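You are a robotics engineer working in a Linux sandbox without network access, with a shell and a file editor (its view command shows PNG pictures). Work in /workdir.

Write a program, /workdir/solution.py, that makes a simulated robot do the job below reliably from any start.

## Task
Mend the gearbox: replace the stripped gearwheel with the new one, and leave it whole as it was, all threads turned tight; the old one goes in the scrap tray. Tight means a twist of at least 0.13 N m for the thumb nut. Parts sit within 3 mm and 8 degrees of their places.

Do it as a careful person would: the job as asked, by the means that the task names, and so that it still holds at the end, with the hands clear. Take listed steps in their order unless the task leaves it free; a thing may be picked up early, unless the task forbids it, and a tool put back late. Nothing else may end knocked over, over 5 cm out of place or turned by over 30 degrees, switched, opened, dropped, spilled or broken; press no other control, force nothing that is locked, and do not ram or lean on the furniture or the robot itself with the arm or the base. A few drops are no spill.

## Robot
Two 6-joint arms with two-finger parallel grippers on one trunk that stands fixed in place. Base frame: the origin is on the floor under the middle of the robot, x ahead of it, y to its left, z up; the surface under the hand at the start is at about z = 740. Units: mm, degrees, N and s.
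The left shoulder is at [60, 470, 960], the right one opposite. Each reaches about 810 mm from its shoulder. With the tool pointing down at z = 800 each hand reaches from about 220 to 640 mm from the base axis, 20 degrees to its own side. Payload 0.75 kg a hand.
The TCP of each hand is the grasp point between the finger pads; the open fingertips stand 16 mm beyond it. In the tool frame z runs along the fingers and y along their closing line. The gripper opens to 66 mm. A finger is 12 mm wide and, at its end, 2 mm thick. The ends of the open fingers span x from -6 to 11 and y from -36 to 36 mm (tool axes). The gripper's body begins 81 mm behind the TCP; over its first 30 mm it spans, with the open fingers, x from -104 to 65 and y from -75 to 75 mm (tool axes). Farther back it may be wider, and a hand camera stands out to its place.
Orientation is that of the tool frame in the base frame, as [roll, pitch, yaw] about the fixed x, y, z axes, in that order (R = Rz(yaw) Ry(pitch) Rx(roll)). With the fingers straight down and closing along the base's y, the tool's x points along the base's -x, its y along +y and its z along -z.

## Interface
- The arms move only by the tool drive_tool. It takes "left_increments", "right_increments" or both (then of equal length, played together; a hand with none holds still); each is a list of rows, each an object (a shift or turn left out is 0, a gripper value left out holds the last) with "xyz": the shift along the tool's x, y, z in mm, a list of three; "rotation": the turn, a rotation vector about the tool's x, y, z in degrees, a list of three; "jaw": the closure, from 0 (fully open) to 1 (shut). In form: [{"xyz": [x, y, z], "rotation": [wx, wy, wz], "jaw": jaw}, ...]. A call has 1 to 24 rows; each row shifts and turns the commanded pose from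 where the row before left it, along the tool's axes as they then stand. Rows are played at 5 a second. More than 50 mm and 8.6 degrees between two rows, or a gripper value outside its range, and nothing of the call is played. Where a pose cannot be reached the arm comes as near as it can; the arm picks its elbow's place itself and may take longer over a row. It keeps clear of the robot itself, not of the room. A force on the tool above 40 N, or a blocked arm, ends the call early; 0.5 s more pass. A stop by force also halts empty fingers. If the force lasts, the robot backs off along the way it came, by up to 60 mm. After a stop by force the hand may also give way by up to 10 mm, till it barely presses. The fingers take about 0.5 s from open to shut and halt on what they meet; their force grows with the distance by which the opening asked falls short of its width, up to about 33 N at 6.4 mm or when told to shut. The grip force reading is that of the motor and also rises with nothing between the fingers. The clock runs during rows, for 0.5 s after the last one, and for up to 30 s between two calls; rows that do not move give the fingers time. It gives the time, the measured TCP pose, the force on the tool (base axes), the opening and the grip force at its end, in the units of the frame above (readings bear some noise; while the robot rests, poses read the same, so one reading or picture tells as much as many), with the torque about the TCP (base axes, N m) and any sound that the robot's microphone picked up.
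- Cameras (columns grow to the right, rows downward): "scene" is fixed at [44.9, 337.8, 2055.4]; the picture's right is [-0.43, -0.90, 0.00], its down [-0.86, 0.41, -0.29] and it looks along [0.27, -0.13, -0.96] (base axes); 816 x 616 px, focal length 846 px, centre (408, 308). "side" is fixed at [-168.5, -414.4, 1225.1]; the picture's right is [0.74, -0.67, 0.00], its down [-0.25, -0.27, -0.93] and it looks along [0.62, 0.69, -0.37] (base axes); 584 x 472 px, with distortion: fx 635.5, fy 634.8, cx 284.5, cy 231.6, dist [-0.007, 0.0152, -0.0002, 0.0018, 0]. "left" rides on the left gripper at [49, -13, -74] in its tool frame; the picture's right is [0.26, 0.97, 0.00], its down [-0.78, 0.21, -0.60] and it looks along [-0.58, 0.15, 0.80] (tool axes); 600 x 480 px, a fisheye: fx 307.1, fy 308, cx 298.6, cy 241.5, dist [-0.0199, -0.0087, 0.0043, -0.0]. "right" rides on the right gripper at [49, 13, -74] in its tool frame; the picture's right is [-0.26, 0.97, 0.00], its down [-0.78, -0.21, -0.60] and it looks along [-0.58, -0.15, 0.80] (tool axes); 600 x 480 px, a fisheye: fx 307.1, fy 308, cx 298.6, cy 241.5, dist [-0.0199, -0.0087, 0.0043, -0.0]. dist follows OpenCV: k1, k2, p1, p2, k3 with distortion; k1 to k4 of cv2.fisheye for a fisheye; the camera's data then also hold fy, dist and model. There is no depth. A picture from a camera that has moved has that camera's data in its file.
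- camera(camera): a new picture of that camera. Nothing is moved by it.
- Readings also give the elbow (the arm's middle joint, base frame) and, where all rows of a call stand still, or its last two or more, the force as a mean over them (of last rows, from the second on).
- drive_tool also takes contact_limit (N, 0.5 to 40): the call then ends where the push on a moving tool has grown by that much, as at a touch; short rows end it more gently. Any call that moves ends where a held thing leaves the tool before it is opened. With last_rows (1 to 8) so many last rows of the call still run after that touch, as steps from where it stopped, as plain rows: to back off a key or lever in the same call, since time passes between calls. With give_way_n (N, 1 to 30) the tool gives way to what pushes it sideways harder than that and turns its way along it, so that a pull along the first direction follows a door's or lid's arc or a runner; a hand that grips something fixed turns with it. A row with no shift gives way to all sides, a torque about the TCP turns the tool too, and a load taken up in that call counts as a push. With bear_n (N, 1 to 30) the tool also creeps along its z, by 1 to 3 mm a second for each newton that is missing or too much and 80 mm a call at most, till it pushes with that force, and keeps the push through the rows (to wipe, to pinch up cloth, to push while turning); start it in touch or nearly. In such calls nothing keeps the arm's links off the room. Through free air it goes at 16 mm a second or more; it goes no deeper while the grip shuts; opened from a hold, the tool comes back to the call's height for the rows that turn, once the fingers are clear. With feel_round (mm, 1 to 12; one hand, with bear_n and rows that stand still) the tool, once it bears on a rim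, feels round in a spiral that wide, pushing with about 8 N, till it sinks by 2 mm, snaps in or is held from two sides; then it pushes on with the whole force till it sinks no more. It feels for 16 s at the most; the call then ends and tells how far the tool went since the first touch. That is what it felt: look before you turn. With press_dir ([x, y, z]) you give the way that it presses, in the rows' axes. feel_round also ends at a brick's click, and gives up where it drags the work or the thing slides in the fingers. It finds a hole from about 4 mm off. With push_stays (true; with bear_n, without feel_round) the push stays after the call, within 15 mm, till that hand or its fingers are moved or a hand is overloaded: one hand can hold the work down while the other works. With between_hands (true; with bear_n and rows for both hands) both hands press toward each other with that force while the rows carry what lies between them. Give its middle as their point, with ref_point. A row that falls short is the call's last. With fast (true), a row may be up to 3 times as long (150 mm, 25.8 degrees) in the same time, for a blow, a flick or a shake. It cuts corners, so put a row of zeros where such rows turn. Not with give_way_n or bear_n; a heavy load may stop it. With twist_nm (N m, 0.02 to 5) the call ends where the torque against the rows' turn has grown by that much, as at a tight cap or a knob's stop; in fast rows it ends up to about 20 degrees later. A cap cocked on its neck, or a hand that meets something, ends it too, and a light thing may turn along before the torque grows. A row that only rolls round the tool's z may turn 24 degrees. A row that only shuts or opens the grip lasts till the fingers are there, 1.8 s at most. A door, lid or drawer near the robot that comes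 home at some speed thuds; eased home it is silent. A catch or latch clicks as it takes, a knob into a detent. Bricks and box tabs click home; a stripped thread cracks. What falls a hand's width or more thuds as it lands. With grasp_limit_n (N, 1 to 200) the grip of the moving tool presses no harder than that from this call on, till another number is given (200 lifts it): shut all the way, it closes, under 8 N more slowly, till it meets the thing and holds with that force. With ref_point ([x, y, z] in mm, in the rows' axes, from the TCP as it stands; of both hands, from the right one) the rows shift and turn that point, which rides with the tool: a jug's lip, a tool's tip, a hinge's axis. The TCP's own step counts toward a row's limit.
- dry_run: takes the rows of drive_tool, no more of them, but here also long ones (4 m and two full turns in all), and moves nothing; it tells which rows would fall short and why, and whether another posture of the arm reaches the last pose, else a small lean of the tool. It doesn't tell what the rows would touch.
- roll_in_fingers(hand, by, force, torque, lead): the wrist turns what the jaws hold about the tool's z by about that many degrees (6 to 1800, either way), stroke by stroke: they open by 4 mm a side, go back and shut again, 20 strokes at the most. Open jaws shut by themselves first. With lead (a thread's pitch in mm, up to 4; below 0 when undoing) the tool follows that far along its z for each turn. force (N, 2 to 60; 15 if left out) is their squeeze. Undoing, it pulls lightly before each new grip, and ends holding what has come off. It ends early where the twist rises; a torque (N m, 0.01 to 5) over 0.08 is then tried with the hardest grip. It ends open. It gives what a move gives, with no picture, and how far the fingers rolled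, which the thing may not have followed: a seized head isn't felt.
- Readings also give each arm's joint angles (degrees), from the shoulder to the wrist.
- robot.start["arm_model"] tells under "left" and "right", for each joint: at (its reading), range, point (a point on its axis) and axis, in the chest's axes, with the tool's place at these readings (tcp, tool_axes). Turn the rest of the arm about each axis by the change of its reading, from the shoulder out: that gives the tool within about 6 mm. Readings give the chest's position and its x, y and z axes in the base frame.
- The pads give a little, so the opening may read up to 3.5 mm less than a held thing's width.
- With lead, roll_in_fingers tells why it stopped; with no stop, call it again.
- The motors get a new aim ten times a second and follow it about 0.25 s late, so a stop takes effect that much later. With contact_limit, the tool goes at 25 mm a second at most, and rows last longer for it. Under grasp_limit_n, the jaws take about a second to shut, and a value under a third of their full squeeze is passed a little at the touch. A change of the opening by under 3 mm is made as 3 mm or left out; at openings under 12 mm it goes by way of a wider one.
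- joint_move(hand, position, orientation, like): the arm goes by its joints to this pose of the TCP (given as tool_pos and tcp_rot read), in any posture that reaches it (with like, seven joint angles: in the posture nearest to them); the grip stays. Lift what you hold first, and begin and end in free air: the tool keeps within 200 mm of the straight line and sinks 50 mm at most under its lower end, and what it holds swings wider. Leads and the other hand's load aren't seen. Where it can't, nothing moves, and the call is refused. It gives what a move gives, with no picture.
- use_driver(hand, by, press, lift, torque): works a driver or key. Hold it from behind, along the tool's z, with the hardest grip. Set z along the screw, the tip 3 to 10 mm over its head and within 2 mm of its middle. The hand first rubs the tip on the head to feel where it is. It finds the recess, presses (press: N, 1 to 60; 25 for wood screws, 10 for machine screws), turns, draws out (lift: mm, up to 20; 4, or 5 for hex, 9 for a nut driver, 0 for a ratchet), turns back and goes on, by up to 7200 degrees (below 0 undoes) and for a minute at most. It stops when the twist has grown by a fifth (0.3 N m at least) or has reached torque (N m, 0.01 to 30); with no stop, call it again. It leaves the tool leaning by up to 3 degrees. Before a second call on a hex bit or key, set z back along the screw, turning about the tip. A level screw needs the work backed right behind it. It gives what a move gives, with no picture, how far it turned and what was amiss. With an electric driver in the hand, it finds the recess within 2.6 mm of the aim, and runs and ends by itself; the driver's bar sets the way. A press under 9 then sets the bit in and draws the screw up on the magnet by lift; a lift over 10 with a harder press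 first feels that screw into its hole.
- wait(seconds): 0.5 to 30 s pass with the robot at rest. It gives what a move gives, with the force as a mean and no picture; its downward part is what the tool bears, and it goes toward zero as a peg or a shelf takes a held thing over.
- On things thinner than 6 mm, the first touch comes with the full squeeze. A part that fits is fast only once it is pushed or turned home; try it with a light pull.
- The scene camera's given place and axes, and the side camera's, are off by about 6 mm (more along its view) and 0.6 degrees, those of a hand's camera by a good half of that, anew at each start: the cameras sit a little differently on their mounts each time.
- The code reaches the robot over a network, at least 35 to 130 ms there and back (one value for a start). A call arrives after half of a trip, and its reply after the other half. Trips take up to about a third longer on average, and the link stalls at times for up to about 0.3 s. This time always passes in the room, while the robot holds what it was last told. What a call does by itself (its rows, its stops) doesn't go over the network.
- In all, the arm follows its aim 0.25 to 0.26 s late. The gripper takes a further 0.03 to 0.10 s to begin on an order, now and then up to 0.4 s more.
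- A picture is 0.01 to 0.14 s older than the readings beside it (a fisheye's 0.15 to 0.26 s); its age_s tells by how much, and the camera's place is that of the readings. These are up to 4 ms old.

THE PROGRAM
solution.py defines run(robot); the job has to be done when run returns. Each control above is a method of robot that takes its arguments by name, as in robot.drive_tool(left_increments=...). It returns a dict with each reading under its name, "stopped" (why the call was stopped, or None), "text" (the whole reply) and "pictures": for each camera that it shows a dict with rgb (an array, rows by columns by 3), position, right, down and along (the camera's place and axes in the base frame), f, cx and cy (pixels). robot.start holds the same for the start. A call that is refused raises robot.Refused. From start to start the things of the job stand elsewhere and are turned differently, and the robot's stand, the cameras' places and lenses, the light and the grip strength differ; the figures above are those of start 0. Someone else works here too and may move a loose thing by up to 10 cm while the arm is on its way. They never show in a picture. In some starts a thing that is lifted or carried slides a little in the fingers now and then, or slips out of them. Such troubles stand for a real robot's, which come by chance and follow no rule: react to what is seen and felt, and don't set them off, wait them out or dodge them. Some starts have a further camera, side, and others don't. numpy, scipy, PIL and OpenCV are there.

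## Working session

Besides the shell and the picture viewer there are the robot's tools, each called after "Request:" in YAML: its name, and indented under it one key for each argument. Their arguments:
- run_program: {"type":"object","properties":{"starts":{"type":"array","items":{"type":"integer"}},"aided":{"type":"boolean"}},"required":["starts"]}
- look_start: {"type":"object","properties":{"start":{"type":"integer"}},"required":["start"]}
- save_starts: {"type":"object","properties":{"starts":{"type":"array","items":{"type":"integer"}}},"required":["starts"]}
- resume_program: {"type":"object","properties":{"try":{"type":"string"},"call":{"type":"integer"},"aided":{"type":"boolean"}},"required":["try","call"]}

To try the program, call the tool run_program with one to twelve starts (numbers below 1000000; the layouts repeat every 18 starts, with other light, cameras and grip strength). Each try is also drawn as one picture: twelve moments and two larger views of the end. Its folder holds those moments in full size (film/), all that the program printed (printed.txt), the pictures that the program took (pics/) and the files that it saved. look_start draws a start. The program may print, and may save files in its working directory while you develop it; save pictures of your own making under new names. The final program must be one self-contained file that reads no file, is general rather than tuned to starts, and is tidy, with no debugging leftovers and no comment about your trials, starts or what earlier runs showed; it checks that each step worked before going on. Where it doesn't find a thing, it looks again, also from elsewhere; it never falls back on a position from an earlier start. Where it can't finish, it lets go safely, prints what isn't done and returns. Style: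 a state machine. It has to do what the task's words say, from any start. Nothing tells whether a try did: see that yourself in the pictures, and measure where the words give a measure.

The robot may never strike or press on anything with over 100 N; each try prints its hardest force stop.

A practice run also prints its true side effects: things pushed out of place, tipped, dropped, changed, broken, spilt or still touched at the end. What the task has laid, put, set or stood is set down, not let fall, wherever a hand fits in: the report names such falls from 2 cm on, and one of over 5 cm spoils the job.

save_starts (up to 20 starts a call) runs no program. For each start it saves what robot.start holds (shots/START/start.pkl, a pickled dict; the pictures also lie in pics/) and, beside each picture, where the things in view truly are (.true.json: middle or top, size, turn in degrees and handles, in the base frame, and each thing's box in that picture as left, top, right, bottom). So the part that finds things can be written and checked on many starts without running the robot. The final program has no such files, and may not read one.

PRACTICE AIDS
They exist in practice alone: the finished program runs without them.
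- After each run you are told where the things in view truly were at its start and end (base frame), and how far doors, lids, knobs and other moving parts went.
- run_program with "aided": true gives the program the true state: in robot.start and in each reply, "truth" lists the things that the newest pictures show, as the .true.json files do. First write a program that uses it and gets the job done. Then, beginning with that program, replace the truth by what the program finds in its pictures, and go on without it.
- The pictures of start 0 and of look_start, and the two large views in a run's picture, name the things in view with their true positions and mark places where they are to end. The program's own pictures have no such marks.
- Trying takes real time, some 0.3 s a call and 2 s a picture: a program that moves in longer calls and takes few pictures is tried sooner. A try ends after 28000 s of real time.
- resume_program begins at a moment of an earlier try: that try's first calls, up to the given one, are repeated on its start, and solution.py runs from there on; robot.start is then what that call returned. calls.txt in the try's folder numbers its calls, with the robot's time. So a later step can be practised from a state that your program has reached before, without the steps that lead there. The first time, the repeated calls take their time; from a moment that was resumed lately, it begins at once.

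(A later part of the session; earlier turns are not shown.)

Request:
run_program:
  starts: [163,164,165,166,167,168,169,170,171,172,173,174]

```text
start 163: the program ran to its end; ended at 1055 s after 674 calls; force stops 0; side effects: none; picture: runs/061_start163/film.png
truly, at the start (base frame, mm): gearbox bed middle [343.0, 23.0, 799.0], turned -62.0 degrees; idler gear middle [335.0, 38.0, 809.0], turned -62.0 degrees; gearwheel middle [495.0, 170.0, 753.0], turned -170.0 degrees; bearing bar middle [343.0, 23.0, 831.0], turned -62.0 degrees; thumb nut middle [314.0, 78.0, 843.0], turned -62.0 degrees; thumb nut middle [372.0, -32.0, 843.0], turned -62.0 degrees; stripped gearwheel middle [351.0, 8.0, 817.0], turned -62.0 degrees; scrap top [419.0, -137.0, 753.0], turned -113.0 degrees; gearbox work board middle [389.0, 4.0, 744.0], turned -78.0 degrees; scrap tray middle [419.0, -137.0, 760.0], turned -113.0 degrees
truly, at the end (base frame, mm): gearbox bed middle [343.0, 26.0, 799.0], turned -62.0 degrees; idler gear middle [334.0, 40.0, 809.0], turned -62.0 degrees; gearwheel middle [350.0, 11.0, 817.0], turned -57.0 degrees; bearing bar middle [343.0, 26.0, 831.0], turned -62.0 degrees; thumb nut middle [313.0, 80.0, 843.0], turned -126.0 degrees; thumb nut middle [372.0, -29.0, 843.0], turned -117.0 degrees; stripped gearwheel middle [418.0, -141.0, 761.0], turned -126.0 degrees; scrap top [420.0, -138.0, 753.0], turned -113.0 degrees; blue club t-shirt middle [514.0, -465.0, 775.0], its own corners (two of the hem, then the upper outer ends) [[539.0, -524.0, 741.0], [491.0, -474.0, 741.0], [525.0, -359.0, 741.0], [553.0, -440.0, 741.0]], the middle of its top edge [536.0, -449.0, 817.0], 17% lying open; scrap tray middle [420.0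, -138.0, 760.0], turned -113.0 degrees
The gearbox is mended, its nuts tightened to 0.25 and 0.30 N m; the stripped gearwheel is in the scrap tray.

start 164: the program ran to its end; ended at 1067 s after 648 calls; force stops 0; side effects: none; picture: runs/061_start164/film.png
truly, at the start (base frame, mm): gearbox bed middle [351.0, 24.0, 799.0], turned -75.0 degrees; idler gear middle [346.0, 41.0, 809.0], turned -75.0 degrees; gearwheel middle [490.0, 141.0, 757.0], turned -158.0 degrees; bearing bar middle [351.0, 24.0, 831.0], turned -75.0 degrees; thumb nut middle [334.0, 84.0, 843.0], turned -75.0 degrees; thumb nut middle [367.0, -35.0, 843.0], turned -75.0 degrees; stripped gearwheel middle [355.0, 8.0, 817.0], turned -75.0 degrees; scrap top [417.0, -156.0, 753.0], turned -91.0 degrees; scrap tray middle [417.0, -156.0, 760.0], turned -91.0 degrees; gearbox work board middle [381.0, 13.0, 744.0], turned -91.0 degrees
truly, at the end (base frame, mm): gearbox bed middle [350.0, 28.0, 799.0], turned -75.0 degrees; idler gear middle [345.0, 44.0, 809.0], turned -75.0 degrees; gearwheel middle [354.0, 12.0, 817.0], turned -132.0 degrees; bearing bar middle [349.0, 28.0, 831.0], turned -75.0 degrees; thumb nut middle [333.0, 88.0, 843.0], turned 119.0 degrees; thumb nut middle [366.0, -32.0, 843.0], turned -112.0 degrees; stripped gearwheel middle [415.0, -155.0, 761.0], turned -96.0 degrees; scrap top [415.0, -154.0, 753.0], turned -92.0 degrees; blue club t-shirt middle [464.0, -465.0, 775.0], its own corners (two of the hem, then the upper outer ends) [[488.0, -525.0, 741.0], [441.0, -474.0, 741.0], [475.0, -359.0, 741.0], [503.0, -440.0, 741.0]], the middle of its top edge [486.0, -449.0, 817.0], 17% lying open; scrap tray middle [415.0,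 -154.0, 760.0], turned -92.0 degrees; tape measure middle [650.0, 554.0, 773.0], turned -115.0 degrees
The gearbox is mended, its nuts tightened to 0.24 and 0.21 N m; the stripped gearwheel is in the scrap tray.

start 165: the program ran to its end; ended at 917 s after 567 calls; force stops 0; side effects: none; picture: runs/061_start165/film.png
truly, at the start (base frame, mm): gearbox bed middle [337.0, 59.0, 799.0], turned -82.0 degrees; idler gear middle [335.0, 75.0, 809.0], turned -82.0 degrees; gearwheel middle [460.0, 145.0, 757.0], turned 149.0 degrees; bearing bar middle [337.0, 59.0, 831.0], turned -82.0 degrees; thumb nut middle [329.0, 120.0, 843.0], turned -82.0 degrees; thumb nut middle [346.0, -3.0, 843.0], turned -82.0 degrees; stripped gearwheel middle [340.0, 42.0, 817.0], turned -82.0 degrees; scrap top [417.0, -158.0, 753.0], turned 156.0 degrees; gearbox work board middle [391.0, -10.0, 744.0], turned -82.0 degrees; scrap tray middle [417.0, -158.0, 760.0], turned 156.0 degrees; gearbox leaflet middle [702.0, 39.0, 873.0], turned -95.0 degrees
truly, at the end (base frame, mm): gearbox bed middle [336.0, 62.0, 799.0], turned -82.0 degrees; idler gear middle [333.0, 79.0, 809.0], turned -82.0 degrees; gearwheel middle [338.0, 45.0, 817.0], turned 161.0 degrees; bearing bar middle [336.0, 62.0, 831.0], turned -82.0 degrees; thumb nut middle [327.0, 124.0, 843.0], turned -160.0 degrees; thumb nut middle [344.0, 1.0, 843.0], turned -135.0 degrees; stripped gearwheel middle [419.0, -161.0, 761.0], turned -120.0 degrees; scrap top [418.0, -159.0, 753.0], turned 156.0 degrees; blue club t-shirt middle [464.0, -465.0, 775.0], its own corners (two of the hem, then the upper outer ends) [[489.0, -525.0, 741.0], [441.0, -474.0, 741.0], [475.0, -359.0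, 741.0], [503.0, -440.0, 741.0]], the middle of its top edge [486.0, -449.0, 817.0], 17% lying open; scrap tray middle [418.0, -159.0, 760.0], turned 156.0 degrees; tape measure middle [650.0, 554.0, 773.0], turned -115.0 degrees
The gearbox is mended, its nuts tightened to 0.21 and 0.25 N m; the stripped gearwheel is in the scrap tray.

start 166: the program ran to its end; ended at 950 s after 569 calls; force stops 0; side effects: none; picture: runs/061_start166/film.png
truly, at the start (base frame, mm): gearbox bed middle [390.0, 69.0, 799.0], turned -71.0 degrees; idler gear middle [385.0, 85.0, 809.0], turned -71.0 degrees; gearwheel middle [512.0, 254.0, 757.0], turned -129.0 degrees; bearing bar middle [390.0, 69.0, 831.0], turned -71.0 degrees; thumb nut middle [371.0, 128.0, 843.0], turned -71.0 degrees; thumb nut middle [410.0, 10.0, 843.0], turned -71.0 degrees; stripped gearwheel middle [396.0, 53.0, 817.0], turned -71.0 degrees; scrap top [479.0, -106.0, 753.0], turned -83.0 degrees; gearbox work board middle [419.0, 56.0, 744.0], turned -83.0 degrees; scrap tray middle [479.0, -106.0, 760.0], turned -83.0 degrees
truly, at the end (base frame, mm): gearbox bed middle [388.0, 74.0, 799.0], turned -72.0 degrees; idler gear middle [382.0, 90.0, 809.0], turned -72.0 degrees; gearwheel middle [393.0, 58.0, 817.0], turned -108.0 degrees; bearing bar middle [388.0, 74.0, 831.0], turned -71.0 degrees; thumb nut middle [368.0, 133.0, 843.0], turned -64.0 degrees; thumb nut middle [408.0, 15.0, 843.0], turned -142.0 degrees; stripped gearwheel middle [475.0, -106.0, 761.0], turned -122.0 degrees; scrap top [480.0, -106.0, 753.0], turned -83.0 degrees; blue club t-shirt middle [564.0, -465.0, 775.0], its own corners (two of the hem, then the upper outer ends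) [[588.0, -525.0, 741.0], [541.0, -474.0, 741.0], [575.0, -359.0, 741.0], [603.0, -440.0, 741.0]], the middle of its top edge [586.0, -449.0, 817.0], 17% lying open
The gearbox is mended, its nuts tightened to 0.24 and 0.26 N m; the stripped gearwheel is in the scrap tray.

start 167: the program ran to its end; ended at 935 s after 566 calls; force stops 0; side effects: none; picture: runs/061_start167/film.png
truly, at the start (base frame, mm): gearbox bed middle [422.0, 58.0, 799.0], turned -128.0 degrees; idler gear middle [433.0, 71.0, 809.0], turned -128.0 degrees; gearwheel middle [489.0, 256.0, 757.0], turned -156.0 degrees; bearing bar middle [422.0, 58.0, 831.0], turned -128.0 degrees; thumb nut middle [460.0, 107.0, 843.0], turned -128.0 degrees; thumb nut middle [385.0, 9.0, 843.0], turned -128.0 degrees; stripped gearwheel middle [412.0, 44.0, 817.0], turned -128.0 degrees; scrap top [472.0, -118.0, 753.0], turned -108.0 degrees; scrap tray middle [472.0, -118.0, 760.0], turned -108.0 degrees; gearbox work board middle [402.0, 26.0, 744.0], turned -90.0 degrees; gearbox leaflet middle [653.0, 168.0, 873.0], turned -90.0 degrees; tape measure middle [650.0, 554.0, 773.0], turned -115.0 degrees; enamel mug middle [750.0, 464.0, 780.0], turned -40.0 degrees; blue club t-shirt middle [464.0, -465.0, 775.0], its own corners (two of the hem, then the upper outer ends) [[489.0, -525.0, 741.0], [441.0, -474.0, 741.0], [475.0, -359.0, 741.0], [503.0, -440.0, 741.0]], the middle of its top edge [486.0, -449.0, 817.0], 17% lying open; glue bottle middle [770.0, 564.0, 827.0], turned -80.0 degrees
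truly, at the end (base frame, mm): gearbox bed middle [411.0, 69.0, 799.0], turned -130.0 degrees; idler gear middle [422.0, 82.0, 809.0], turned -130.0 degrees; gearwheel middle [400.0, 56.0, 817.0], turned -107.0 degrees; bearing bar middle [411.0, 69.0, 831.0], turned -130.0 degrees; thumb nut middle [451.0, 116.0, 843.0], turned 59.0 degrees; thumb nut middle [371.0, 21.0, 843.0], turned 125.0 degrees; stripped gearwheel middle [470.0, -116.0, 761.0], turned 173.0 degrees; scrap top [472.0, -118.0, 753.0], turned -108.0 degrees; blue club t-shirt middle [464.0, -465.0, 775.0], its own corners (two of the hem, then the upper outer ends) [[489.0, -525.0, 741.0], [441.0, -474.0, 741.0], [475.0, -359.0, 741.0], [503.0, -440.0, 741.0]], the middle of its top edge [486.0, -449.0, 817.0], 17% lying open
The gearbox is mended, its nuts tightened to 0.21 and 0.25 N m; the stripped gearwheel is in the scrap tray.

start 168: the program ran to its end; ended at 1077 s after 674 calls; force stops 0; side effects: none; picture: runs/061_start168/film.png
truly, at the start (base frame, mm): gearbox bed middle [466.0, 35.0, 799.0], turned -96.0 degrees; idler gear middle [467.0, 52.0, 809.0], turned -96.0 degrees; gearwheel middle [356.0, 112.0, 757.0], turned -20.0 degrees; bearing bar middle [466.0, 35.0, 831.0], turned -96.0 degrees; thumb nut middle [472.0, 97.0, 843.0], turned -96.0 degrees; thumb nut middle [459.0, -26.0, 843.0], turned -96.0 degrees; stripped gearwheel middle [464.0, 18.0, 817.0], turned -96.0 degrees; scrap top [442.0, -119.0, 753.0], turned -114.0 degrees; scrap tray middle [442.0, -119.0, 760.0], turned -114.0 degrees; gearbox work board middle [426.0, 32.0, 744.0], turned -98.0 degrees
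truly, at the end (base frame, mm): gearbox bed middle [461.0, 39.0, 799.0], turned -96.0 degrees; idler gear middle [463.0, 56.0, 809.0], turned -96.0 degrees; gearwheel middle [459.0, 22.0, 817.0], turned -49.0 degrees; bearing bar middle [461.0, 39.0, 831.0], turned -96.0 degrees; thumb nut middle [468.0, 101.0, 843.0], turned -173.0 degrees; thumb nut middle [454.0, -23.0, 843.0], turned 167.0 degrees; stripped gearwheel middle [443.0, -121.0, 761.0], turned -141.0 degrees; scrap top [443.0, -120.0, 753.0], turned -114.0 degrees; blue club t-shirt middle [564.0, -465.0, 775.0], its own corners (two of the hem, then the upper outer ends) [[588.0, -525.0, 741.0], [541.0, -474.0, 741.0], [575.0, -359.0, 741.0], [603.0, -440.0, 741.0]], the middle of its top edge [586.0, -449.0, 817.0], 17% lying open; scrap tray middle [443.0, -120.0, 760.0], turned -114.0 degrees
The gearbox is mended, its nuts tightened to 0.25 and 0.25 N m; the stripped gearwheel is in the scrap tray.

start 169: the program ran to its end; ended at 895 s after 561 calls; force stops 0; side effects: none; picture: runs/061_start169/film.png
truly, at the start (base frame, mm): gearbox bed middle [347.0, 99.0, 799.0], turned -55.0 degrees; idler gear middle [337.0, 113.0, 809.0], turned -55.0 degrees; gearwheel middle [501.0, 230.0, 757.0], turned -21.0 degrees; bearing bar middle [347.0, 99.0, 831.0], turned -55.0 degrees; thumb nut middle [311.0, 149.0, 843.0], turned -55.0 degrees; thumb nut middle [383.0, 48.0, 843.0], turned -55.0 degrees; stripped gearwheel middle [357.0, 85.0, 817.0], turned -55.0 degrees; scrap top [341.0, -84.0, 753.0], turned 92.0 degrees; scrap tray middle [341.0, -84.0, 760.0], turned 92.0 degrees; gearbox work board middle [352.0, 70.0, 744.0], turned -101.0 degrees; gearbox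 leaflet middle [695.0, 15.0, 873.0], turned -96.0 degrees
truly, at the end (base frame, mm): gearbox bed middle [344.0, 109.0, 799.0], turned -57.0 degrees; idler gear middle [335.0, 124.0, 809.0], turned -57.0 degrees; gearwheel middle [353.0, 95.0, 817.0], turned 27.0 degrees; bearing bar middle [344.0, 110.0, 831.0], turned -58.0 degrees; thumb nut middle [311.0, 162.0, 843.0], turned -114.0 degrees; thumb nut middle [377.0, 57.0, 843.0], turned -23.0 degrees; stripped gearwheel middle [334.0, -72.0, 761.0], turned -65.0 degrees; scrap top [340.0, -84.0, 753.0], turned 92.0 degrees; blue club t-shirt middle [464.0, -465.0, 775.0], its own corners (two of the hem, then the upper outer ends) [[489.0, -525.0, 741.0], [441.0, -474.0, 741.0], [475.0, -359.0, 741.0], [503.0, -440.0, 741.0]], the middle of its top edge [486.0, -449.0, 817.0], 17% lying open; tape measure middle [650.0, 554.0, 773.0], turned -115.0 degrees
The gearbox is mended, its nuts tightened to 0.23 and 0.23 N m; the stripped gearwheel is in the scrap tray.

start 170: the program ran to its end; ended at 1059 s after 670 calls; force stops 0; side effects: none; picture: runs/061_start170/film.png
truly, at the start (base frame, mm): gearbox bed middle [427.0, 67.0, 799.0], turned -89.0 degrees; idler gear middle [427.0, 84.0, 809.0], turned -89.0 degrees; gearwheel middle [412.0, 219.0, 757.0], turned -49.0 degrees; bearing bar middle [427.0, 67.0, 831.0], turned -89.0 degrees; thumb nut middle [426.0, 129.0, 843.0], turned -89.0 degrees; thumb nut middle [429.0, 5.0, 843.0], turned -89.0 degrees; stripped gearwheel middle [428.0, 50.0, 817.0], turned -89.0 degrees; scrap top [472.0, -92.0, 753.0], turned 166.0 degrees; scrap tray middle [472.0, -92.0, 760.0], turned 166.0 degrees; gearbox work board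 middle [430.0, 41.0, 744.0], turned -92.0 degrees; blue club t-shirt middle [514.0, -415.0, 775.0], its own corners (two of the hem, then the upper outer ends) [[539.0, -474.0, 741.0], [491.0, -424.0, 741.0], [525.0, -309.0, 741.0], [553.0, -390.0, 741.0]], the middle of its top edge [536.0, -399.0, 817.0], 17% lying open
truly, at the end (base frame, mm): gearbox bed middle [424.0, 71.0, 799.0], turned -88.0 degrees; idler gear middle [423.0, 88.0, 809.0], turned -88.0 degrees; gearwheel middle [424.0, 54.0, 817.0], turned 130.0 degrees; bearing bar middle [424.0, 71.0, 831.0], turned -88.0 degrees; thumb nut middle [422.0, 133.0, 843.0], turned 176.0 degrees; thumb nut middle [426.0, 9.0, 843.0], turned -179.0 degrees; stripped gearwheel middle [469.0, -94.0, 761.0], turned -137.0 degrees; scrap top [473.0, -94.0, 753.0], turned 166.0 degrees; blue club t-shirt middle [514.0, -415.0, 775.0], its own corners (two of the hem, then the upper outer ends) [[539.0, -474.0, 741.0], [491.0, -424.0, 741.0], [525.0, -309.0, 741.0], [553.0, -390.0, 741.0]], the middle of its top edge [536.0, -399.0, 817.0], 17% lying open
The gearbox is mended, its nuts tightened to 0.23 and 0.22 N m; the stripped gearwheel is in the scrap tray.

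start 171: the program ran to its end; ended at 1013 s after 634 calls; force stops 0; side effects: none; picture: runs/061_start171/film.png
truly, at the start (base frame, mm): gearbox bed middle [402.0, 69.0, 799.0], turned -81.0 degrees; idler gear middle [400.0, 86.0, 809.0], turned -81.0 degrees; gearwheel middle [550.0, 230.0, 757.0], turned 35.0 degrees; bearing bar middle [402.0, 69.0, 831.0], turned -81.0 degrees; thumb nut middle [393.0, 130.0, 843.0], turned -81.0 degrees; thumb nut middle [411.0, 8.0, 843.0], turned -81.0 degrees; stripped gearwheel middle [405.0, 52.0, 817.0], turned -81.0 degrees; scrap top [457.0, -85.0, 753.0], turned -96.0 degrees; scrap tray middle [457.0, -85.0, 760.0], turned -96.0 degrees; gearbox work board middle [434.0, 87.0, 744.0], turned -96.0 degrees; blue club t-shirt middle [514.0, -415.0, 775.0], its own corners (two of the hem, then the upper outer ends) [[539.0, -474.0, 741.0], [491.0, -424.0, 741.0], [525.0, -309.0, 741.0], [553.0, -390.0, 741.0]], the middle of its top edge [536.0, -399.0, 817.0], 17% lying open
truly, at the end (base frame, mm): gearbox bed middle [398.0, 71.0, 799.0], turned -81.0 degrees; idler gear middle [395.0, 88.0, 809.0], turned -82.0 degrees; gearwheel middle [401.0, 54.0, 817.0], turned 66.0 degrees; bearing bar middle [398.0, 71.0, 831.0], turned -81.0 degrees; thumb nut middle [389.0, 132.0, 843.0], turned 159.0 degrees; thumb nut middle [407.0, 10.0, 843.0], turned -120.0 degrees; stripped gearwheel middle [456.0, -84.0, 761.0], turned -124.0 degrees; scrap top [458.0, -85.0, 753.0], turned -96.0 degrees; blue club t-shirt middle [514.0, -415.0, 775.0], its own corners (two of the hem, then the upper outer ends) [[539.0, -474.0, 741.0], [491.0, -424.0, 741.0], [525.0, -309.0, 741.0], [553.0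, -390.0, 741.0]], the middle of its top edge [536.0, -399.0, 817.0], 17% lying open
The gearbox is mended, its nuts tightened to 0.29 and 0.22 N m; the stripped gearwheel is in the scrap tray.

start 172: the program ran to its end; ended at 1014 s after 611 calls; force stops 0; side effects: none; picture: runs/061_start172/film.png
truly, at the start (base frame, mm): gearbox bed middle [412.0, 81.0, 799.0], turned -68.0 degrees; idler gear middle [406.0, 96.0, 809.0], turned -68.0 degrees; gearwheel middle [543.0, 60.0, 757.0], turned -173.0 degrees; bearing bar middle [412.0, 81.0, 831.0], turned -68.0 degrees; thumb nut middle [389.0, 138.0, 843.0], turned -68.0 degrees; thumb nut middle [435.0, 23.0, 843.0], turned -68.0 degrees; stripped gearwheel middle [419.0, 65.0, 817.0], turned -68.0 degrees; scrap top [448.0, -94.0, 753.0], turned 33.0 degrees; scrap tray middle [448.0, -94.0, 760.0], turned 33.0 degrees; gearbox work board middle [431.0, 48.0, 744.0], turned -95.0 degrees; blue club t-shirt middle [514.0, -415.0, 775.0], its own corners (two of the hem, then the upper outer ends) [[539.0, -474.0, 741.0], [491.0, -424.0, 741.0], [525.0, -309.0, 741.0], [553.0, -390.0, 741.0]], the middle of its top edge [536.0, -399.0, 817.0], 17% lying open
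truly, at the end (base frame, mm): gearbox bed middle [409.0, 83.0, 799.0], turned -69.0 degrees; idler gear middle [403.0, 99.0, 809.0], turned -69.0 degrees; gearwheel middle [415.0, 67.0, 817.0], turned -170.0 degrees; bearing bar middle [409.0, 83.0, 831.0], turned -69.0 degrees; thumb nut middle [386.0, 141.0, 843.0], turned 152.0 degrees; thumb nut middle [431.0, 25.0, 843.0], turned 154.0 degrees; stripped gearwheel middle [446.0, -96.0, 761.0], turned -112.0 degrees; scrap top [449.0, -95.0, 753.0], turned 33.0 degrees; blue club t-shirt middle [514.0, -415.0, 775.0], its own corners (two of the hem, then the upper outer ends) [[539.0, -474.0, 741.0], [491.0, -424.0, 741.0], [525.0, -309.0, 741.0], [553.0, -390.0, 741.0]], the middle of its top edge [536.0, -399.0, 817.0], 17% lying open
The gearbox is mended, its nuts tightened to 0.24 and 0.22 N m; the stripped gearwheel is in the scrap tray.

start 173: the program ran to its end; ended at 1055 s after 671 calls; force stops 0; side effects: none; picture: runs/061_start173/film.png
truly, at the start (base frame, mm): gearbox bed middle [407.0, 74.0, 799.0], turned -104.0 degrees; idler gear middle [411.0, 91.0, 809.0], turned -104.0 degrees; gearwheel middle [510.0, 122.0, 757.0], turned -79.0 degrees; bearing bar middle [406.0, 74.0, 831.0], turned -104.0 degrees; thumb nut middle [422.0, 134.0, 843.0], turned -104.0 degrees; thumb nut middle [391.0, 14.0, 843.0], turned -104.0 degrees; stripped gearwheel middle [402.0, 58.0, 817.0], turned -104.0 degrees; scrap top [459.0, -111.0, 753.0], turned -93.0 degrees; gearbox work board middle [428.0, 59.0, 744.0], turned -93.0 degrees; scrap tray middle [459.0, -111.0, 760.0], turned -93.0 degrees; gearbox leaflet middle [763.0, 60.0, 873.0], turned -95.0 degrees
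truly, at the end (base frame, mm): gearbox bed middle [400.0, 75.0, 799.0], turned -104.0 degrees; idler gear middle [404.0, 91.0, 809.0], turned -104.0 degrees; gearwheel middle [395.0, 58.0, 817.0], turned -172.0 degrees; bearing bar middle [400.0, 75.0, 831.0], turned -104.0 degrees; thumb nut middle [415.0, 135.0, 843.0], turned 39.0 degrees; thumb nut middle [385.0, 15.0, 843.0], turned 109.0 degrees; stripped gearwheel middle [459.0, -110.0, 761.0], turned -131.0 degrees; scrap top [460.0, -111.0, 753.0], turned -93.0 degrees; blue club t-shirt middle [514.0, -415.0, 775.0], its own corners (two of the hem, then the upper outer ends) [[538.0, -475.0, 741.0], [491.0, -424.0, 741.0], [525.0, -309.0, 741.0], [553.0, -390.0, 741.0]], the middle of its top edge [536.0, -399.0, 817.0], 17% lying open
The gearbox is mended, its nuts tightened to 0.23 and 0.25 N m; the stripped gearwheel is in the scrap tray.

start 174: the program ran to its end; ended at 970 s after 589 calls; force stops 0; side effects: none; picture: runs/061_start174/film.png
truly, at the start (base frame, mm): gearbox bed middle [384.0, 77.0, 799.0], turned -83.0 degrees; idler gear middle [382.0, 94.0, 809.0], turned -83.0 degrees; gearwheel middle [411.0, 267.0, 757.0], turned 91.0 degrees; bearing bar middle [384.0, 77.0, 831.0], turned -83.0 degrees; thumb nut middle [377.0, 139.0, 843.0], turned -83.0 degrees; thumb nut middle [392.0, 15.0, 843.0], turned -83.0 degrees; stripped gearwheel middle [386.0, 60.0, 817.0], turned -83.0 degrees; scrap top [398.0, -131.0, 753.0], turned -100.0 degrees; scrap tray middle [398.0, -131.0, 760.0], turned -100.0 degrees; gearbox work board middle [389.0, 42.0, 744.0], turned -100.0 degrees; blue club t-shirt middle [464.0, -415.0, 775.0], its own corners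 (two of the hem, then the upper outer ends) [[488.0, -475.0, 741.0], [441.0, -424.0, 741.0], [475.0, -309.0, 741.0], [503.0, -390.0, 741.0]], the middle of its top edge [486.0, -399.0, 817.0], 17% lying open; gearbox leaflet middle [671.0, 192.0, 873.0], turned -90.0 degrees
truly, at the end (base frame, mm): gearbox bed middle [382.0, 79.0, 799.0], turned -83.0 degrees; idler gear middle [380.0, 96.0, 809.0], turned -83.0 degrees; gearwheel middle [384.0, 62.0, 817.0], turned 42.0 degrees; bearing bar middle [382.0, 79.0, 831.0], turned -83.0 degrees; thumb nut middle [374.0, 140.0, 843.0], turned 175.0 degrees; thumb nut middle [390.0, 17.0, 843.0], turned -126.0 degrees; stripped gearwheel middle [398.0, -131.0, 761.0], turned -102.0 degrees; scrap top [399.0, -131.0, 753.0], turned -100.0 degrees; blue club t-shirt middle [464.0, -415.0, 775.0], its own corners (two of the hem, then the upper outer ends) [[488.0, -475.0, 741.0], [441.0, -424.0, 741.0], [475.0, -309.0, 741.0], [503.0, -390.0, 741.0]], the middle of its top edge [486.0, -399.0, 817.0], 17% lying open; scrap tray middle [399.0, -131.0, 760.0], turned -100.0 degrees; tape measure middle [650.0, 604.0, 773.0], turned -115.0 degrees
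The gearbox is mended, its nuts tightened to 0.28 and 0.24 N m; the stripped gearwheel is in the scrap tray.
```

Request:
run_program:
  starts: [175,176,177,178,179,180,181,182,183,184,185,186]

```text
start 175: the program ran to its end; ended at 1236 s after 813 calls; force stops 0; side effects: none; picture: runs/062_start175/film.png
truly, at the start (base frame, mm): gearbox bed middle [386.0, -8.0, 799.0], turned -121.0 degrees; idler gear middle [395.0, 7.0, 809.0], turned -121.0 degrees; gearwheel middle [422.0, 205.0, 757.0], turned 141.0 degrees; bearing bar middle [386.0, -8.0, 831.0], turned -121.0 degrees; thumb nut middle [418.0, 46.0, 843.0], turned -121.0 degrees; thumb nut middle [354.0, -61.0, 843.0], turned -121.0 degrees; stripped gearwheel middle [377.0, -22.0, 817.0], turned -121.0 degrees; scrap top [395.0, -168.0, 753.0], turned 6.0 degrees; scrap tray middle [395.0, -168.0, 760.0], turned 6.0 degrees; gearbox work board middle [421.0, -19.0, 744.0], turned -91.0 degrees; gearbox leaflet middle [684.0, 8.0, 873.0], turned -83.0 degrees
truly, at the end (base frame, mm): gearbox bed middle [383.0, -1.0, 799.0], turned -121.0 degrees; idler gear middle [392.0, 13.0, 809.0], turned -121.0 degrees; gearwheel middle [374.0, -16.0, 817.0], turned 67.0 degrees; bearing bar middle [383.0, -1.0, 831.0], turned -121.0 degrees; thumb nut middle [415.0, 52.0, 843.0], turned 69.0 degrees; thumb nut middle [351.0, -54.0, 843.0], turned 125.0 degrees; stripped gearwheel middle [392.0, -161.0, 761.0], turned -139.0 degrees; scrap top [394.0, -165.0, 753.0], turned 7.0 degrees; blue club t-shirt middle [464.0, -465.0, 775.0], its own corners (two of the hem, then the upper outer ends) [[488.0, -525.0, 741.0], [441.0, -474.0, 741.0], [475.0, -359.0, 741.0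], [503.0, -440.0, 741.0]], the middle of its top edge [486.0, -449.0, 817.0], 17% lying open; scrap tray middle [394.0, -165.0, 760.0], turned 7.0 degrees; tape measure middle [650.0, 554.0, 773.0], turned -115.0 degrees
While screwing the thumb nuts tight: the left thumb nut does not get tight.
The gearbox is mended, its nuts tightened to 0.23 and 0.23 N m; the stripped gearwheel is in the scrap tray.

start 176: the program ran to its end; ended at 927 s after 568 calls; force stops 0; side effects: none; picture: runs/062_start176/film.png
truly, at the start (base frame, mm): gearbox bed middle [368.0, 118.0, 799.0], turned -82.0 degrees; idler gear middle [366.0, 135.0, 809.0], turned -82.0 degrees; gearwheel middle [478.0, 288.0, 757.0], turned 34.0 degrees; bearing bar middle [368.0, 118.0, 831.0], turned -82.0 degrees; thumb nut middle [360.0, 180.0, 843.0], turned -82.0 degrees; thumb nut middle [376.0, 57.0, 843.0], turned -82.0 degrees; stripped gearwheel middle [370.0, 102.0, 817.0], turned -82.0 degrees; scrap top [500.0, -20.0, 753.0], turned -113.0 degrees; gearbox work board middle [416.0, 57.0, 744.0], turned -88.0 degrees; scrap tray middle [500.0, -20.0, 760.0], turned -113.0 degrees
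truly, at the end (base frame, mm): gearbox bed middle [365.0, 121.0, 799.0], turned -84.0 degrees; idler gear middle [363.0, 138.0, 809.0], turned -84.0 degrees; gearwheel middle [367.0, 104.0, 817.0], turned 49.0 degrees; bearing bar middle [365.0, 121.0, 831.0], turned -84.0 degrees; thumb nut middle [358.0, 183.0, 843.0], turned 11.0 degrees; thumb nut middle [372.0, 59.0, 843.0], turned 159.0 degrees; stripped gearwheel middle [489.0, -33.0, 761.0], turned -142.0 degrees; scrap top [500.0, -26.0, 753.0], turned -113.0 degrees; blue club t-shirt middle [564.0, -465.0, 775.0], its own corners (two of the hem, then the upper outer ends) [[589.0, -524.0, 741.0], [541.0, -474.0, 741.0], [575.0, -359.0, 741.0], [603.0, -440.0, 741.0]], the middle of its top edge [586.0, -449.0, 817.0], 17% lying open
While putting the stripped gearwheel in the scrap tray: the stripped gearwheel has not come down to the surface.
The gearbox is mended, its nuts tightened to 0.26 and 0.22 N m; the stripped gearwheel is in the scrap tray.

start 177: the program ran to its end; ended at 1023 s after 636 calls; force stops 0; side effects: none; picture: runs/062_start177/film.png
truly, at the start (base frame, mm): gearbox bed middle [348.0, 40.0, 799.0], turned -87.0 degrees; idler gear middle [347.0, 57.0, 809.0], turned -87.0 degrees; gearwheel middle [456.0, 52.0, 757.0], turned -11.0 degrees; bearing bar middle [348.0, 40.0, 831.0], turned -87.0 degrees; thumb nut middle [345.0, 102.0, 843.0], turned -87.0 degrees; thumb nut middle [351.0, -22.0, 843.0], turned -87.0 degrees; stripped gearwheel middle [349.0, 23.0, 817.0], turned -87.0 degrees; scrap top [373.0, -165.0, 753.0], turned -99.0 degrees; scrap tray middle [373.0, -165.0, 760.0], turned -99.0 degrees; gearbox work board middle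 [360.0, 7.0, 744.0], turned -99.0 degrees; gearbox leaflet middle [666.0, 25.0, 873.0], turned -99.0 degrees; blue club t-shirt middle [464.0, -465.0, 775.0], its own corners (two of the hem, then the upper outer ends) [[488.0, -525.0, 741.0], [441.0, -474.0, 741.0], [475.0, -359.0, 741.0], [503.0, -440.0, 741.0]], the middle of its top edge [486.0, -449.0, 817.0], 17% lying open
truly, at the end (base frame, mm): gearbox bed middle [345.0, 43.0, 799.0], turned -87.0 degrees; idler gear middle [345.0, 60.0, 809.0], turned -87.0 degrees; gearwheel middle [346.0, 26.0, 817.0], turned 13.0 degrees; bearing bar middle [345.0, 43.0, 831.0], turned -87.0 degrees; thumb nut middle [342.0, 105.0, 843.0], turned 160.0 degrees; thumb nut middle [348.0, -19.0, 843.0], turned 174.0 degrees; stripped gearwheel middle [377.0, -164.0, 761.0], turned -101.0 degrees; scrap top [374.0, -165.0, 753.0], turned -99.0 degrees; blue club t-shirt middle [464.0, -465.0, 775.0], its own corners (two of the hem, then the upper outer ends) [[488.0, -525.0, 741.0], [441.0, -474.0, 741.0], [475.0, -359.0, 741.0], [503.0, -440.0, 741.0]], the middle of its top edge [486.0, -449.0, 817.0], 17% lying open; scrap tray middle [374.0, -165.0, 760.0], turned -99.0 degrees; tape measure middle [650.0, 554.0, 773.0], turned -115.0 degrees
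While fitting the new gearwheel: the new gearwheel is not where it was.
The gearbox is mended, its nuts tightened to 0.24 and 0.23 N m; the stripped gearwheel is in the scrap tray.

start 178: the program ran to its end; ended at 953 s after 585 calls; force stops 0; side effects: none; picture: runs/062_start178/film.png
truly, at the start (base frame, mm): gearbox bed middle [355.0, 87.0, 799.0], turned -70.0 degrees; idler gear middle [349.0, 103.0, 809.0], turned -70.0 degrees; gearwheel middle [410.0, 245.0, 757.0], turned 40.0 degrees; bearing bar middle [355.0, 87.0, 831.0], turned -70.0 degrees; thumb nut middle [334.0, 146.0, 843.0], turned -70.0 degrees; thumb nut middle [376.0, 29.0, 843.0], turned -70.0 degrees; stripped gearwheel middle [361.0, 71.0, 817.0], turned -70.0 degrees; scrap top [349.0, -108.0, 753.0], turned -14.0 degrees; scrap tray middle [349.0, -108.0, 760.0], turned -14.0 degrees; gearbox work board middle [325.0, 53.0, 744.0], turned -87.0 degrees; gearbox leaflet middle [662.0, 47.0, 873.0], turned -85.0 degrees
truly, at the end (base frame, mm): gearbox bed middle [343.0, 93.0, 799.0], turned -77.0 degrees; idler gear middle [339.0, 109.0, 809.0], turned -78.0 degrees; gearwheel middle [347.0, 76.0, 817.0], turned 152.0 degrees; bearing bar middle [343.0, 93.0, 831.0], turned -78.0 degrees; thumb nut middle [330.0, 154.0, 843.0], turned -76.0 degrees; thumb nut middle [357.0, 33.0, 843.0], turned -86.0 degrees; stripped gearwheel middle [344.0, -95.0, 761.0], turned -81.0 degrees; scrap top [349.0, -108.0, 753.0], turned -14.0 degrees; blue club t-shirt middle [464.0, -415.0, 775.0], its own corners (two of the hem, then the upper outer ends) [[488.0, -475.0, 741.0], [441.0, -424.0, 741.0], [475.0, -309.0, 741.0], [503.0, -390.0, 741.0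]], the middle of its top edge [486.0, -399.0, 817.0], 17% lying open; scrap tray middle [349.0, -108.0, 760.0], turned -14.0 degrees; tape measure middle [650.0, 604.0, 773.0], turned -115.0 degrees
The gearbox is mended, its nuts tightened to 0.22 and 0.22 N m; the stripped gearwheel is in the scrap tray.

start 179: the program ran to its end; ended at 859 s after 509 calls; force stops 0; side effects: none; picture: runs/062_start179/film.png
truly, at the start (base frame, mm): gearbox bed middle [326.0, 200.0, 799.0], turned -86.0 degrees; idler gear middle [325.0, 217.0, 809.0], turned -86.0 degrees; gearwheel middle [436.0, 254.0, 757.0], turned -82.0 degrees; bearing bar middle [326.0, 200.0, 831.0], turned -86.0 degrees; thumb nut middle [322.0, 262.0, 843.0], turned -86.0 degrees; thumb nut middle [330.0, 138.0, 843.0], turned -86.0 degrees; stripped gearwheel middle [327.0, 183.0, 817.0], turned -86.0 degrees; scrap top [457.0, -46.0, 753.0], turned -12.0 degrees; scrap tray middle [457.0, -46.0, 760.0], turned -12.0 degrees; gearbox work board middle [395.0, 67.0, 744.0], turned -88.0 degrees; gearbox leaflet middle [684.0, 144.0, 873.0], turned -101.0 degrees
truly, at the end (base frame, mm): gearbox bed middle [318.0, 203.0, 799.0], turned -90.0 degrees; idler gear middle [318.0, 220.0, 809.0], turned -90.0 degrees; gearwheel middle [318.0, 186.0, 817.0], turned -71.0 degrees; bearing bar middle [318.0, 203.0, 831.0], turned -90.0 degrees; thumb nut middle [318.0, 265.0, 843.0], turned 163.0 degrees; thumb nut middle [318.0, 141.0, 843.0], turned 161.0 degrees; stripped gearwheel middle [451.0, -35.0, 761.0], turned -63.0 degrees; scrap top [457.0, -46.0, 753.0], turned -12.0 degrees; blue club t-shirt middle [464.0, -465.0, 775.0], its own corners (two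 of the hem, then the upper outer ends) [[488.0, -525.0, 741.0], [441.0, -474.0, 741.0], [475.0, -359.0, 741.0], [503.0, -440.0, 741.0]], the middle of its top edge [486.0, -449.0, 817.0], 17% lying open; tape measure middle [650.0, 554.0, 773.0], turned -115.0 degrees
The gearbox is mended, its nuts tightened to 0.28 and 0.22 N m; the stripped gearwheel is in the scrap tray.

start 180: the program ran to its end; ended at 939 s after 596 calls; force stops 0; side effects: none; picture: runs/062_start180/film.png
truly, at the start (base frame, mm): gearbox bed middle [357.0, 122.0, 799.0], turned -65.0 degrees; idler gear middle [350.0, 137.0, 809.0], turned -65.0 degrees; gearwheel middle [414.0, 327.0, 757.0], turned 135.0 degrees; bearing bar middle [357.0, 122.0, 831.0], turned -65.0 degrees; thumb nut middle [330.0, 178.0, 843.0], turned -65.0 degrees; thumb nut middle [383.0, 66.0, 843.0], turned -65.0 degrees; stripped gearwheel middle [364.0, 106.0, 817.0], turned -65.0 degrees; scrap top [445.0, -42.0, 753.0], turned 149.0 degrees; gearbox work board middle [388.0, 107.0, 744.0], turned -81.0 degrees; scrap tray middle [445.0, -42.0, 760.0], turned 149.0 degrees; gearbox leaflet middle [704.0, 207.0, 873.0], turned -97.0 degrees; tape measure middle [700.0, 604.0, 773.0], turned -115.0 degrees
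truly, at the end (base frame, mm): gearbox bed middle [355.0, 125.0, 799.0], turned -65.0 degrees; idler gear middle [348.0, 140.0, 809.0], turned -65.0 degrees; gearwheel middle [363.0, 109.0, 817.0], turned 168.0 degrees; bearing bar middle [355.0, 125.0, 831.0], turned -65.0 degrees; thumb nut middle [329.0, 181.0, 843.0], turned -144.0 degrees; thumb nut middle [382.0, 69.0, 843.0], turned -93.0 degrees; stripped gearwheel middle [436.0, -30.0, 761.0], turned -70.0 degrees; scrap top [446.0, -42.0, 753.0], turned 149.0 degrees; blue club t-shirt middle [514.0, -415.0, 775.0], its own corners (two of the hem, then the upper outer ends) [[538.0, -475.0, 741.0], [491.0, -424.0, 741.0], [525.0, -309.0, 741.0], [553.0, -390.0, 741.0]], the middle of its top edge [536.0, -399.0, 817.0], 17% lying open; gearbox work board middle [389.0, 107.0, 744.0], turned -81.0 degrees
The gearbox is mended, its nuts tightened to 0.26 and 0.21 N m; the stripped gearwheel is in the scrap tray.

start 181: the program ran to its end; ended at 1065 s after 688 calls; force stops 0; side effects: none; picture: runs/062_start181/film.png
truly, at the start (base frame, mm): gearbox bed middle [343.0, 23.0, 799.0], turned -62.0 degrees; idler gear middle [335.0, 38.0, 809.0], turned -62.0 degrees; gearwheel middle [495.0, 170.0, 753.0], turned -170.0 degrees; bearing bar middle [343.0, 23.0, 831.0], turned -62.0 degrees; thumb nut middle [314.0, 78.0, 843.0], turned -62.0 degrees; thumb nut middle [372.0, -32.0, 843.0], turned -62.0 degrees; stripped gearwheel middle [351.0, 8.0, 817.0], turned -62.0 degrees; scrap top [419.0, -137.0, 753.0], turned -113.0 degrees; gearbox work board middle [389.0, 4.0, 744.0], turned -78.0 degrees; scrap tray middle [419.0, -137.0, 760.0], turned -113.0 degrees
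truly, at the end (base frame, mm): gearbox bed middle [343.0, 27.0, 799.0], turned -62.0 degrees; idler gear middle [335.0, 42.0, 809.0], turned -62.0 degrees; gearwheel middle [351.0, 12.0, 817.0], turned -54.0 degrees; bearing bar middle [343.0, 27.0, 831.0], turned -62.0 degrees; thumb nut middle [314.0, 81.0, 843.0], turned 173.0 degrees; thumb nut middle [373.0, -28.0, 843.0], turned 147.0 degrees; stripped gearwheel middle [421.0, -137.0, 761.0], turned -128.0 degrees; scrap top [419.0, -137.0, 753.0], turned -113.0 degrees; blue club t-shirt middle [514.0, -465.0, 775.0], its own corners (two of the hem, then the upper outer ends) [[539.0, -524.0, 741.0], [491.0, -474.0, 741.0], [525.0, -359.0, 741.0], [553.0, -440.0, 741.0]], the middle of its top edge [536.0, -449.0, 817.0], 17% lying open; scrap tray middle [419.0, -137.0, 760.0], turned -113.0 degrees
The gearbox is mended, its nuts tightened to 0.23 and 0.24 N m; the stripped gearwheel is in the scrap tray.

start 182: the program ran to its end; ended at 938 s after 576 calls; force stops 0; side effects: none; picture: runs/062_start182/film.png
truly, at the start (base frame, mm): gearbox bed middle [351.0, 24.0, 799.0], turned -75.0 degrees; idler gear middle [346.0, 41.0, 809.0], turned -75.0 degrees; gearwheel middle [490.0, 141.0, 757.0], turned -158.0 degrees; bearing bar middle [351.0, 24.0, 831.0], turned -75.0 degrees; thumb nut middle [334.0, 84.0, 843.0], turned -75.0 degrees; thumb nut middle [367.0, -35.0, 843.0], turned -75.0 degrees; stripped gearwheel middle [355.0, 8.0, 817.0], turned -75.0 degrees; scrap top [417.0, -156.0, 753.0], turned -91.0 degrees; scrap tray middle [417.0, -156.0, 760.0], turned -91.0 degrees; gearbox work board middle [381.0, 13.0, 744.0], turned -91.0 degrees; gearbox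 leaflet middle [665.0, 92.0, 873.0], turned -95.0 degrees; blue club t-shirt middle [464.0, -465.0, 775.0], its own corners (two of the hem, then the upper outer ends) [[488.0, -525.0, 741.0], [441.0, -474.0, 741.0], [475.0, -359.0, 741.0], [503.0, -440.0, 741.0]], the middle of its top edge [486.0, -449.0, 817.0], 17% lying open
truly, at the end (base frame, mm): gearbox bed middle [351.0, 26.0, 799.0], turned -75.0 degrees; idler gear middle [346.0, 43.0, 809.0], turned -75.0 degrees; gearwheel middle [355.0, 10.0, 817.0], turned -130.0 degrees; bearing bar middle [351.0, 27.0, 831.0], turned -75.0 degrees; thumb nut middle [334.0, 86.0, 843.0], turned -151.0 degrees; thumb nut middle [367.0, -33.0, 843.0], turned -157.0 degrees; stripped gearwheel middle [419.0, -153.0, 761.0], turned -100.0 degrees; scrap top [418.0, -157.0, 753.0], turned -91.0 degrees; blue club t-shirt middle [464.0, -465.0, 775.0], its own corners (two of the hem, then the upper outer ends) [[488.0, -525.0, 741.0], [441.0, -474.0, 741.0], [475.0, -359.0, 741.0], [503.0, -440.0, 741.0]], the middle of its top edge [486.0, -449.0, 817.0], 17% lying open; scrap tray middle [418.0, -157.0, 760.0], turned -91.0 degrees; tape measure middle [650.0, 554.0, 773.0], turned -115.0 degrees
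The gearbox is mended, its nuts tightened to 0.22 and 0.23 N m; the stripped gearwheel is in the scrap tray.

start 183: the program ran to its end; ended at 879 s after 545 calls; force stops 0; side effects: none; picture: runs/062_start183/film.png
truly, at the start (base frame, mm): gearbox bed middle [337.0, 58.0, 799.0], turned -82.0 degrees; idler gear middle [335.0, 75.0, 809.0], turned -82.0 degrees; gearwheel middle [460.0, 145.0, 757.0], turned 149.0 degrees; bearing bar middle [337.0, 58.0, 831.0], turned -82.0 degrees; thumb nut middle [329.0, 120.0, 843.0], turned -82.0 degrees; thumb nut middle [346.0, -3.0, 843.0], turned -82.0 degrees; stripped gearwheel middle [340.0, 42.0, 817.0], turned -82.0 degrees; scrap top [417.0, -159.0, 753.0], turned 156.0 degrees; gearbox work board middle [391.0, -10.0, 744.0], turned -82.0 degrees; scrap tray middle [417.0, -159.0, 760.0], turned 156.0 degrees
truly, at the end (base frame, mm): gearbox bed middle [335.0, 62.0, 799.0], turned -83.0 degrees; idler gear middle [333.0, 78.0, 809.0], turned -83.0 degrees; gearwheel middle [337.0, 45.0, 817.0], turned 161.0 degrees; bearing bar middle [335.0, 62.0, 831.0], turned -83.0 degrees; thumb nut middle [327.0, 123.0, 843.0], turned -162.0 degrees; thumb nut middle [342.0, 0.0, 843.0], turned 158.0 degrees; stripped gearwheel middle [420.0, -157.0, 761.0], turned -120.0 degrees; scrap top [417.0, -158.0, 753.0], turned 156.0 degrees; blue club t-shirt middle [464.0, -465.0, 775.0], its own corners (two of the hem, then the upper outer ends) [[488.0, -525.0, 741.0], [441.0, -474.0, 741.0], [475.0, -359.0, 741.0], [503.0, -440.0, 741.0]], the middle of its top edge [486.0, -449.0, 817.0], 17% lying open; scrap tray middle [417.0, -158.0, 760.0], turned 156.0 degrees; tape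 measure middle [650.0, 554.0, 773.0], turned -115.0 degrees
The gearbox is mended, its nuts tightened to 0.23 and 0.28 N m; the stripped gearwheel is in the scrap tray.

start 184: the program ran to its end; ended at 1042 s after 655 calls; force stops 0; side effects: none; picture: runs/062_start184/film.png
truly, at the start (base frame, mm): gearbox bed middle [390.0, 69.0, 799.0], turned -71.0 degrees; idler gear middle [385.0, 85.0, 809.0], turned -71.0 degrees; gearwheel middle [512.0, 254.0, 757.0], turned -129.0 degrees; bearing bar middle [390.0, 69.0, 831.0], turned -71.0 degrees; thumb nut middle [371.0, 128.0, 843.0], turned -71.0 degrees; thumb nut middle [410.0, 10.0, 843.0], turned -71.0 degrees; stripped gearwheel middle [396.0, 53.0, 817.0], turned -71.0 degrees; scrap top [479.0, -106.0, 753.0], turned -83.0 degrees; scrap tray middle [479.0, -106.0, 760.0], turned -83.0 degrees; gearbox work board middle [419.0, 56.0, 744.0], turned -83.0 degrees
truly, at the end (base frame, mm): gearbox bed middle [386.0, 70.0, 799.0], turned -71.0 degrees; idler gear middle [381.0, 86.0, 809.0], turned -72.0 degrees; gearwheel middle [392.0, 54.0, 817.0], turned -108.0 degrees; bearing bar middle [386.0, 70.0, 831.0], turned -71.0 degrees; thumb nut middle [366.0, 129.0, 843.0], turned -147.0 degrees; thumb nut middle [406.0, 12.0, 843.0], turned -52.0 degrees; stripped gearwheel middle [480.0, -103.0, 761.0], turned -123.0 degrees; scrap top [480.0, -105.0, 753.0], turned -83.0 degrees; blue club t-shirt middle [564.0, -465.0, 775.0], its own corners (two of the hem, then the upper outer ends) [[588.0, -525.0, 741.0], [541.0, -474.0, 741.0], [575.0, -359.0, 741.0], [603.0, -440.0, 741.0]], the middle of its top edge [586.0, -449.0, 817.0], 17% lying open
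The gearbox is mended, its nuts tightened to 0.21 and 0.25 N m; the stripped gearwheel is in the scrap tray.

start 185: the program ran to its end; ended at 843 s after 343 calls; force stops 0; side effects: none; picture: runs/062_start185/film.png
truly, at the start (base frame, mm): gearbox bed middle [422.0, 57.0, 799.0], turned -128.0 degrees; idler gear middle [433.0, 71.0, 809.0], turned -128.0 degrees; gearwheel middle [489.0, 255.0, 757.0], turned -156.0 degrees; bearing bar middle [422.0, 57.0, 831.0], turned -128.0 degrees; thumb nut middle [460.0, 107.0, 843.0], turned -128.0 degrees; thumb nut middle [385.0, 8.0, 843.0], turned -128.0 degrees; stripped gearwheel middle [412.0, 44.0, 817.0], turned -128.0 degrees; scrap top [472.0, -118.0, 753.0], turned -108.0 degrees; scrap tray middle [472.0, -118.0, 760.0], turned -108.0 degrees; gearbox work board middle [402.0, 26.0, 744.0], turned -90.0 degrees; gearbox leaflet middle [653.0, 168.0, 873.0], turned -90.0 degrees
truly, at the end (base frame, mm): gearbox bed middle [411.0, 69.0, 799.0], turned -126.0 degrees; idler gear middle [421.0, 83.0, 809.0], turned -126.0 degrees; gearwheel middle [489.0, 255.0, 757.0], turned -156.0 degrees; bearing bar middle [409.0, 69.0, 845.0], turned -125.0 degrees; thumb nut middle [494.0, 391.0, 747.0], turned 112.0 degrees; thumb nut middle [480.0, 336.0, 747.0], turned 177.0 degrees; stripped gearwheel middle [401.0, 55.0, 817.0], turned -126.0 degrees; scrap top [472.0, -118.0, 753.0], turned -108.0 degrees; blue club t-shirt middle [464.0, -465.0, 775.0], its own corners (two of the hem, then the upper outer ends) [[488.0, -525.0, 741.0], [441.0, -474.0, 741.0], [475.0, -359.0, 741.0], [503.0, -440.0, 741.0]], the middle of its top edge [486.0, -449.0, 817.0], 17%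 lying open; tape measure middle [650.0, 554.0, 773.0], turned -115.0 degrees
While taking the bearing bar off: the left arm was stopped: stopped in row 4 (left hand): the held thing left the tool; the commanded pose is now the measured one.
While taking the bearing bar off: the gearbox cannot be found.
While taking the bearing bar off: the gearbox cannot be found.
While taking the bearing bar off: the gearbox cannot be found.
While taking the bearing bar off: the gearbox cannot be found.
While taking the bearing bar off: the gearbox cannot be found.
While taking the bearing bar off: the gearbox cannot be found.
While taking the bearing bar off: the gearbox is not where it was.
While taking the bearing bar off: the gearbox is not where it was.
While taking the bearing bar off: the gearbox is not where it was.
Not done: taking the bearing bar off; putting the stripped gearwheel in the scrap tray; fitting the new gearwheel; fitting the bearing bar; screwing the thumb nuts tight; checking the mended gearbox; putting the gearbox back.

start 186: the program ran to its end; ended at 1104 s after 687 calls; force stops 0; side effects: none; picture: runs/062_start186/film.png
truly, at the start (base frame, mm): gearbox bed middle [466.0, 35.0, 799.0], turned -96.0 degrees; idler gear middle [467.0, 52.0, 809.0], turned -96.0 degrees; gearwheel middle [356.0, 112.0, 757.0], turned -20.0 degrees; bearing bar middle [466.0, 35.0, 831.0], turned -96.0 degrees; thumb nut middle [472.0, 97.0, 843.0], turned -96.0 degrees; thumb nut middle [459.0, -26.0, 843.0], turned -96.0 degrees; stripped gearwheel middle [464.0, 18.0, 817.0], turned -96.0 degrees; scrap top [442.0, -119.0, 753.0], turned -114.0 degrees; scrap tray middle [442.0, -119.0, 760.0], turned -114.0 degrees; gearbox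 work board middle [426.0, 32.0, 744.0], turned -98.0 degrees
truly, at the end (base frame, mm): gearbox bed middle [465.0, 36.0, 799.0], turned -96.0 degrees; idler gear middle [467.0, 52.0, 809.0], turned -96.0 degrees; gearwheel middle [463.0, 19.0, 817.0], turned -36.0 degrees; bearing bar middle [465.0, 36.0, 831.0], turned -96.0 degrees; thumb nut middle [472.0, 97.0, 843.0], turned 121.0 degrees; thumb nut middle [458.0, -26.0, 843.0], turned 169.0 degrees; stripped gearwheel middle [439.0, -119.0, 761.0], turned -138.0 degrees; scrap top [441.0, -116.0, 753.0], turned -114.0 degrees; blue club t-shirt middle [564.0, -465.0, 775.0], its own corners (two of the hem, then the upper outer ends) [[588.0, -525.0, 741.0], [541.0, -474.0, 741.0], [575.0, -359.0, 741.0], [603.0, -440.0, 741.0]], the middle of its top edge [586.0, -449.0, 817.0], 17% lying open
While drawing the gearbox within reach: the new gearwheel is not where it was.
The gearbox is mended, its nuts tightened to 0.26 and 0.21 N m; the stripped gearwheel is in the scrap tray.
```

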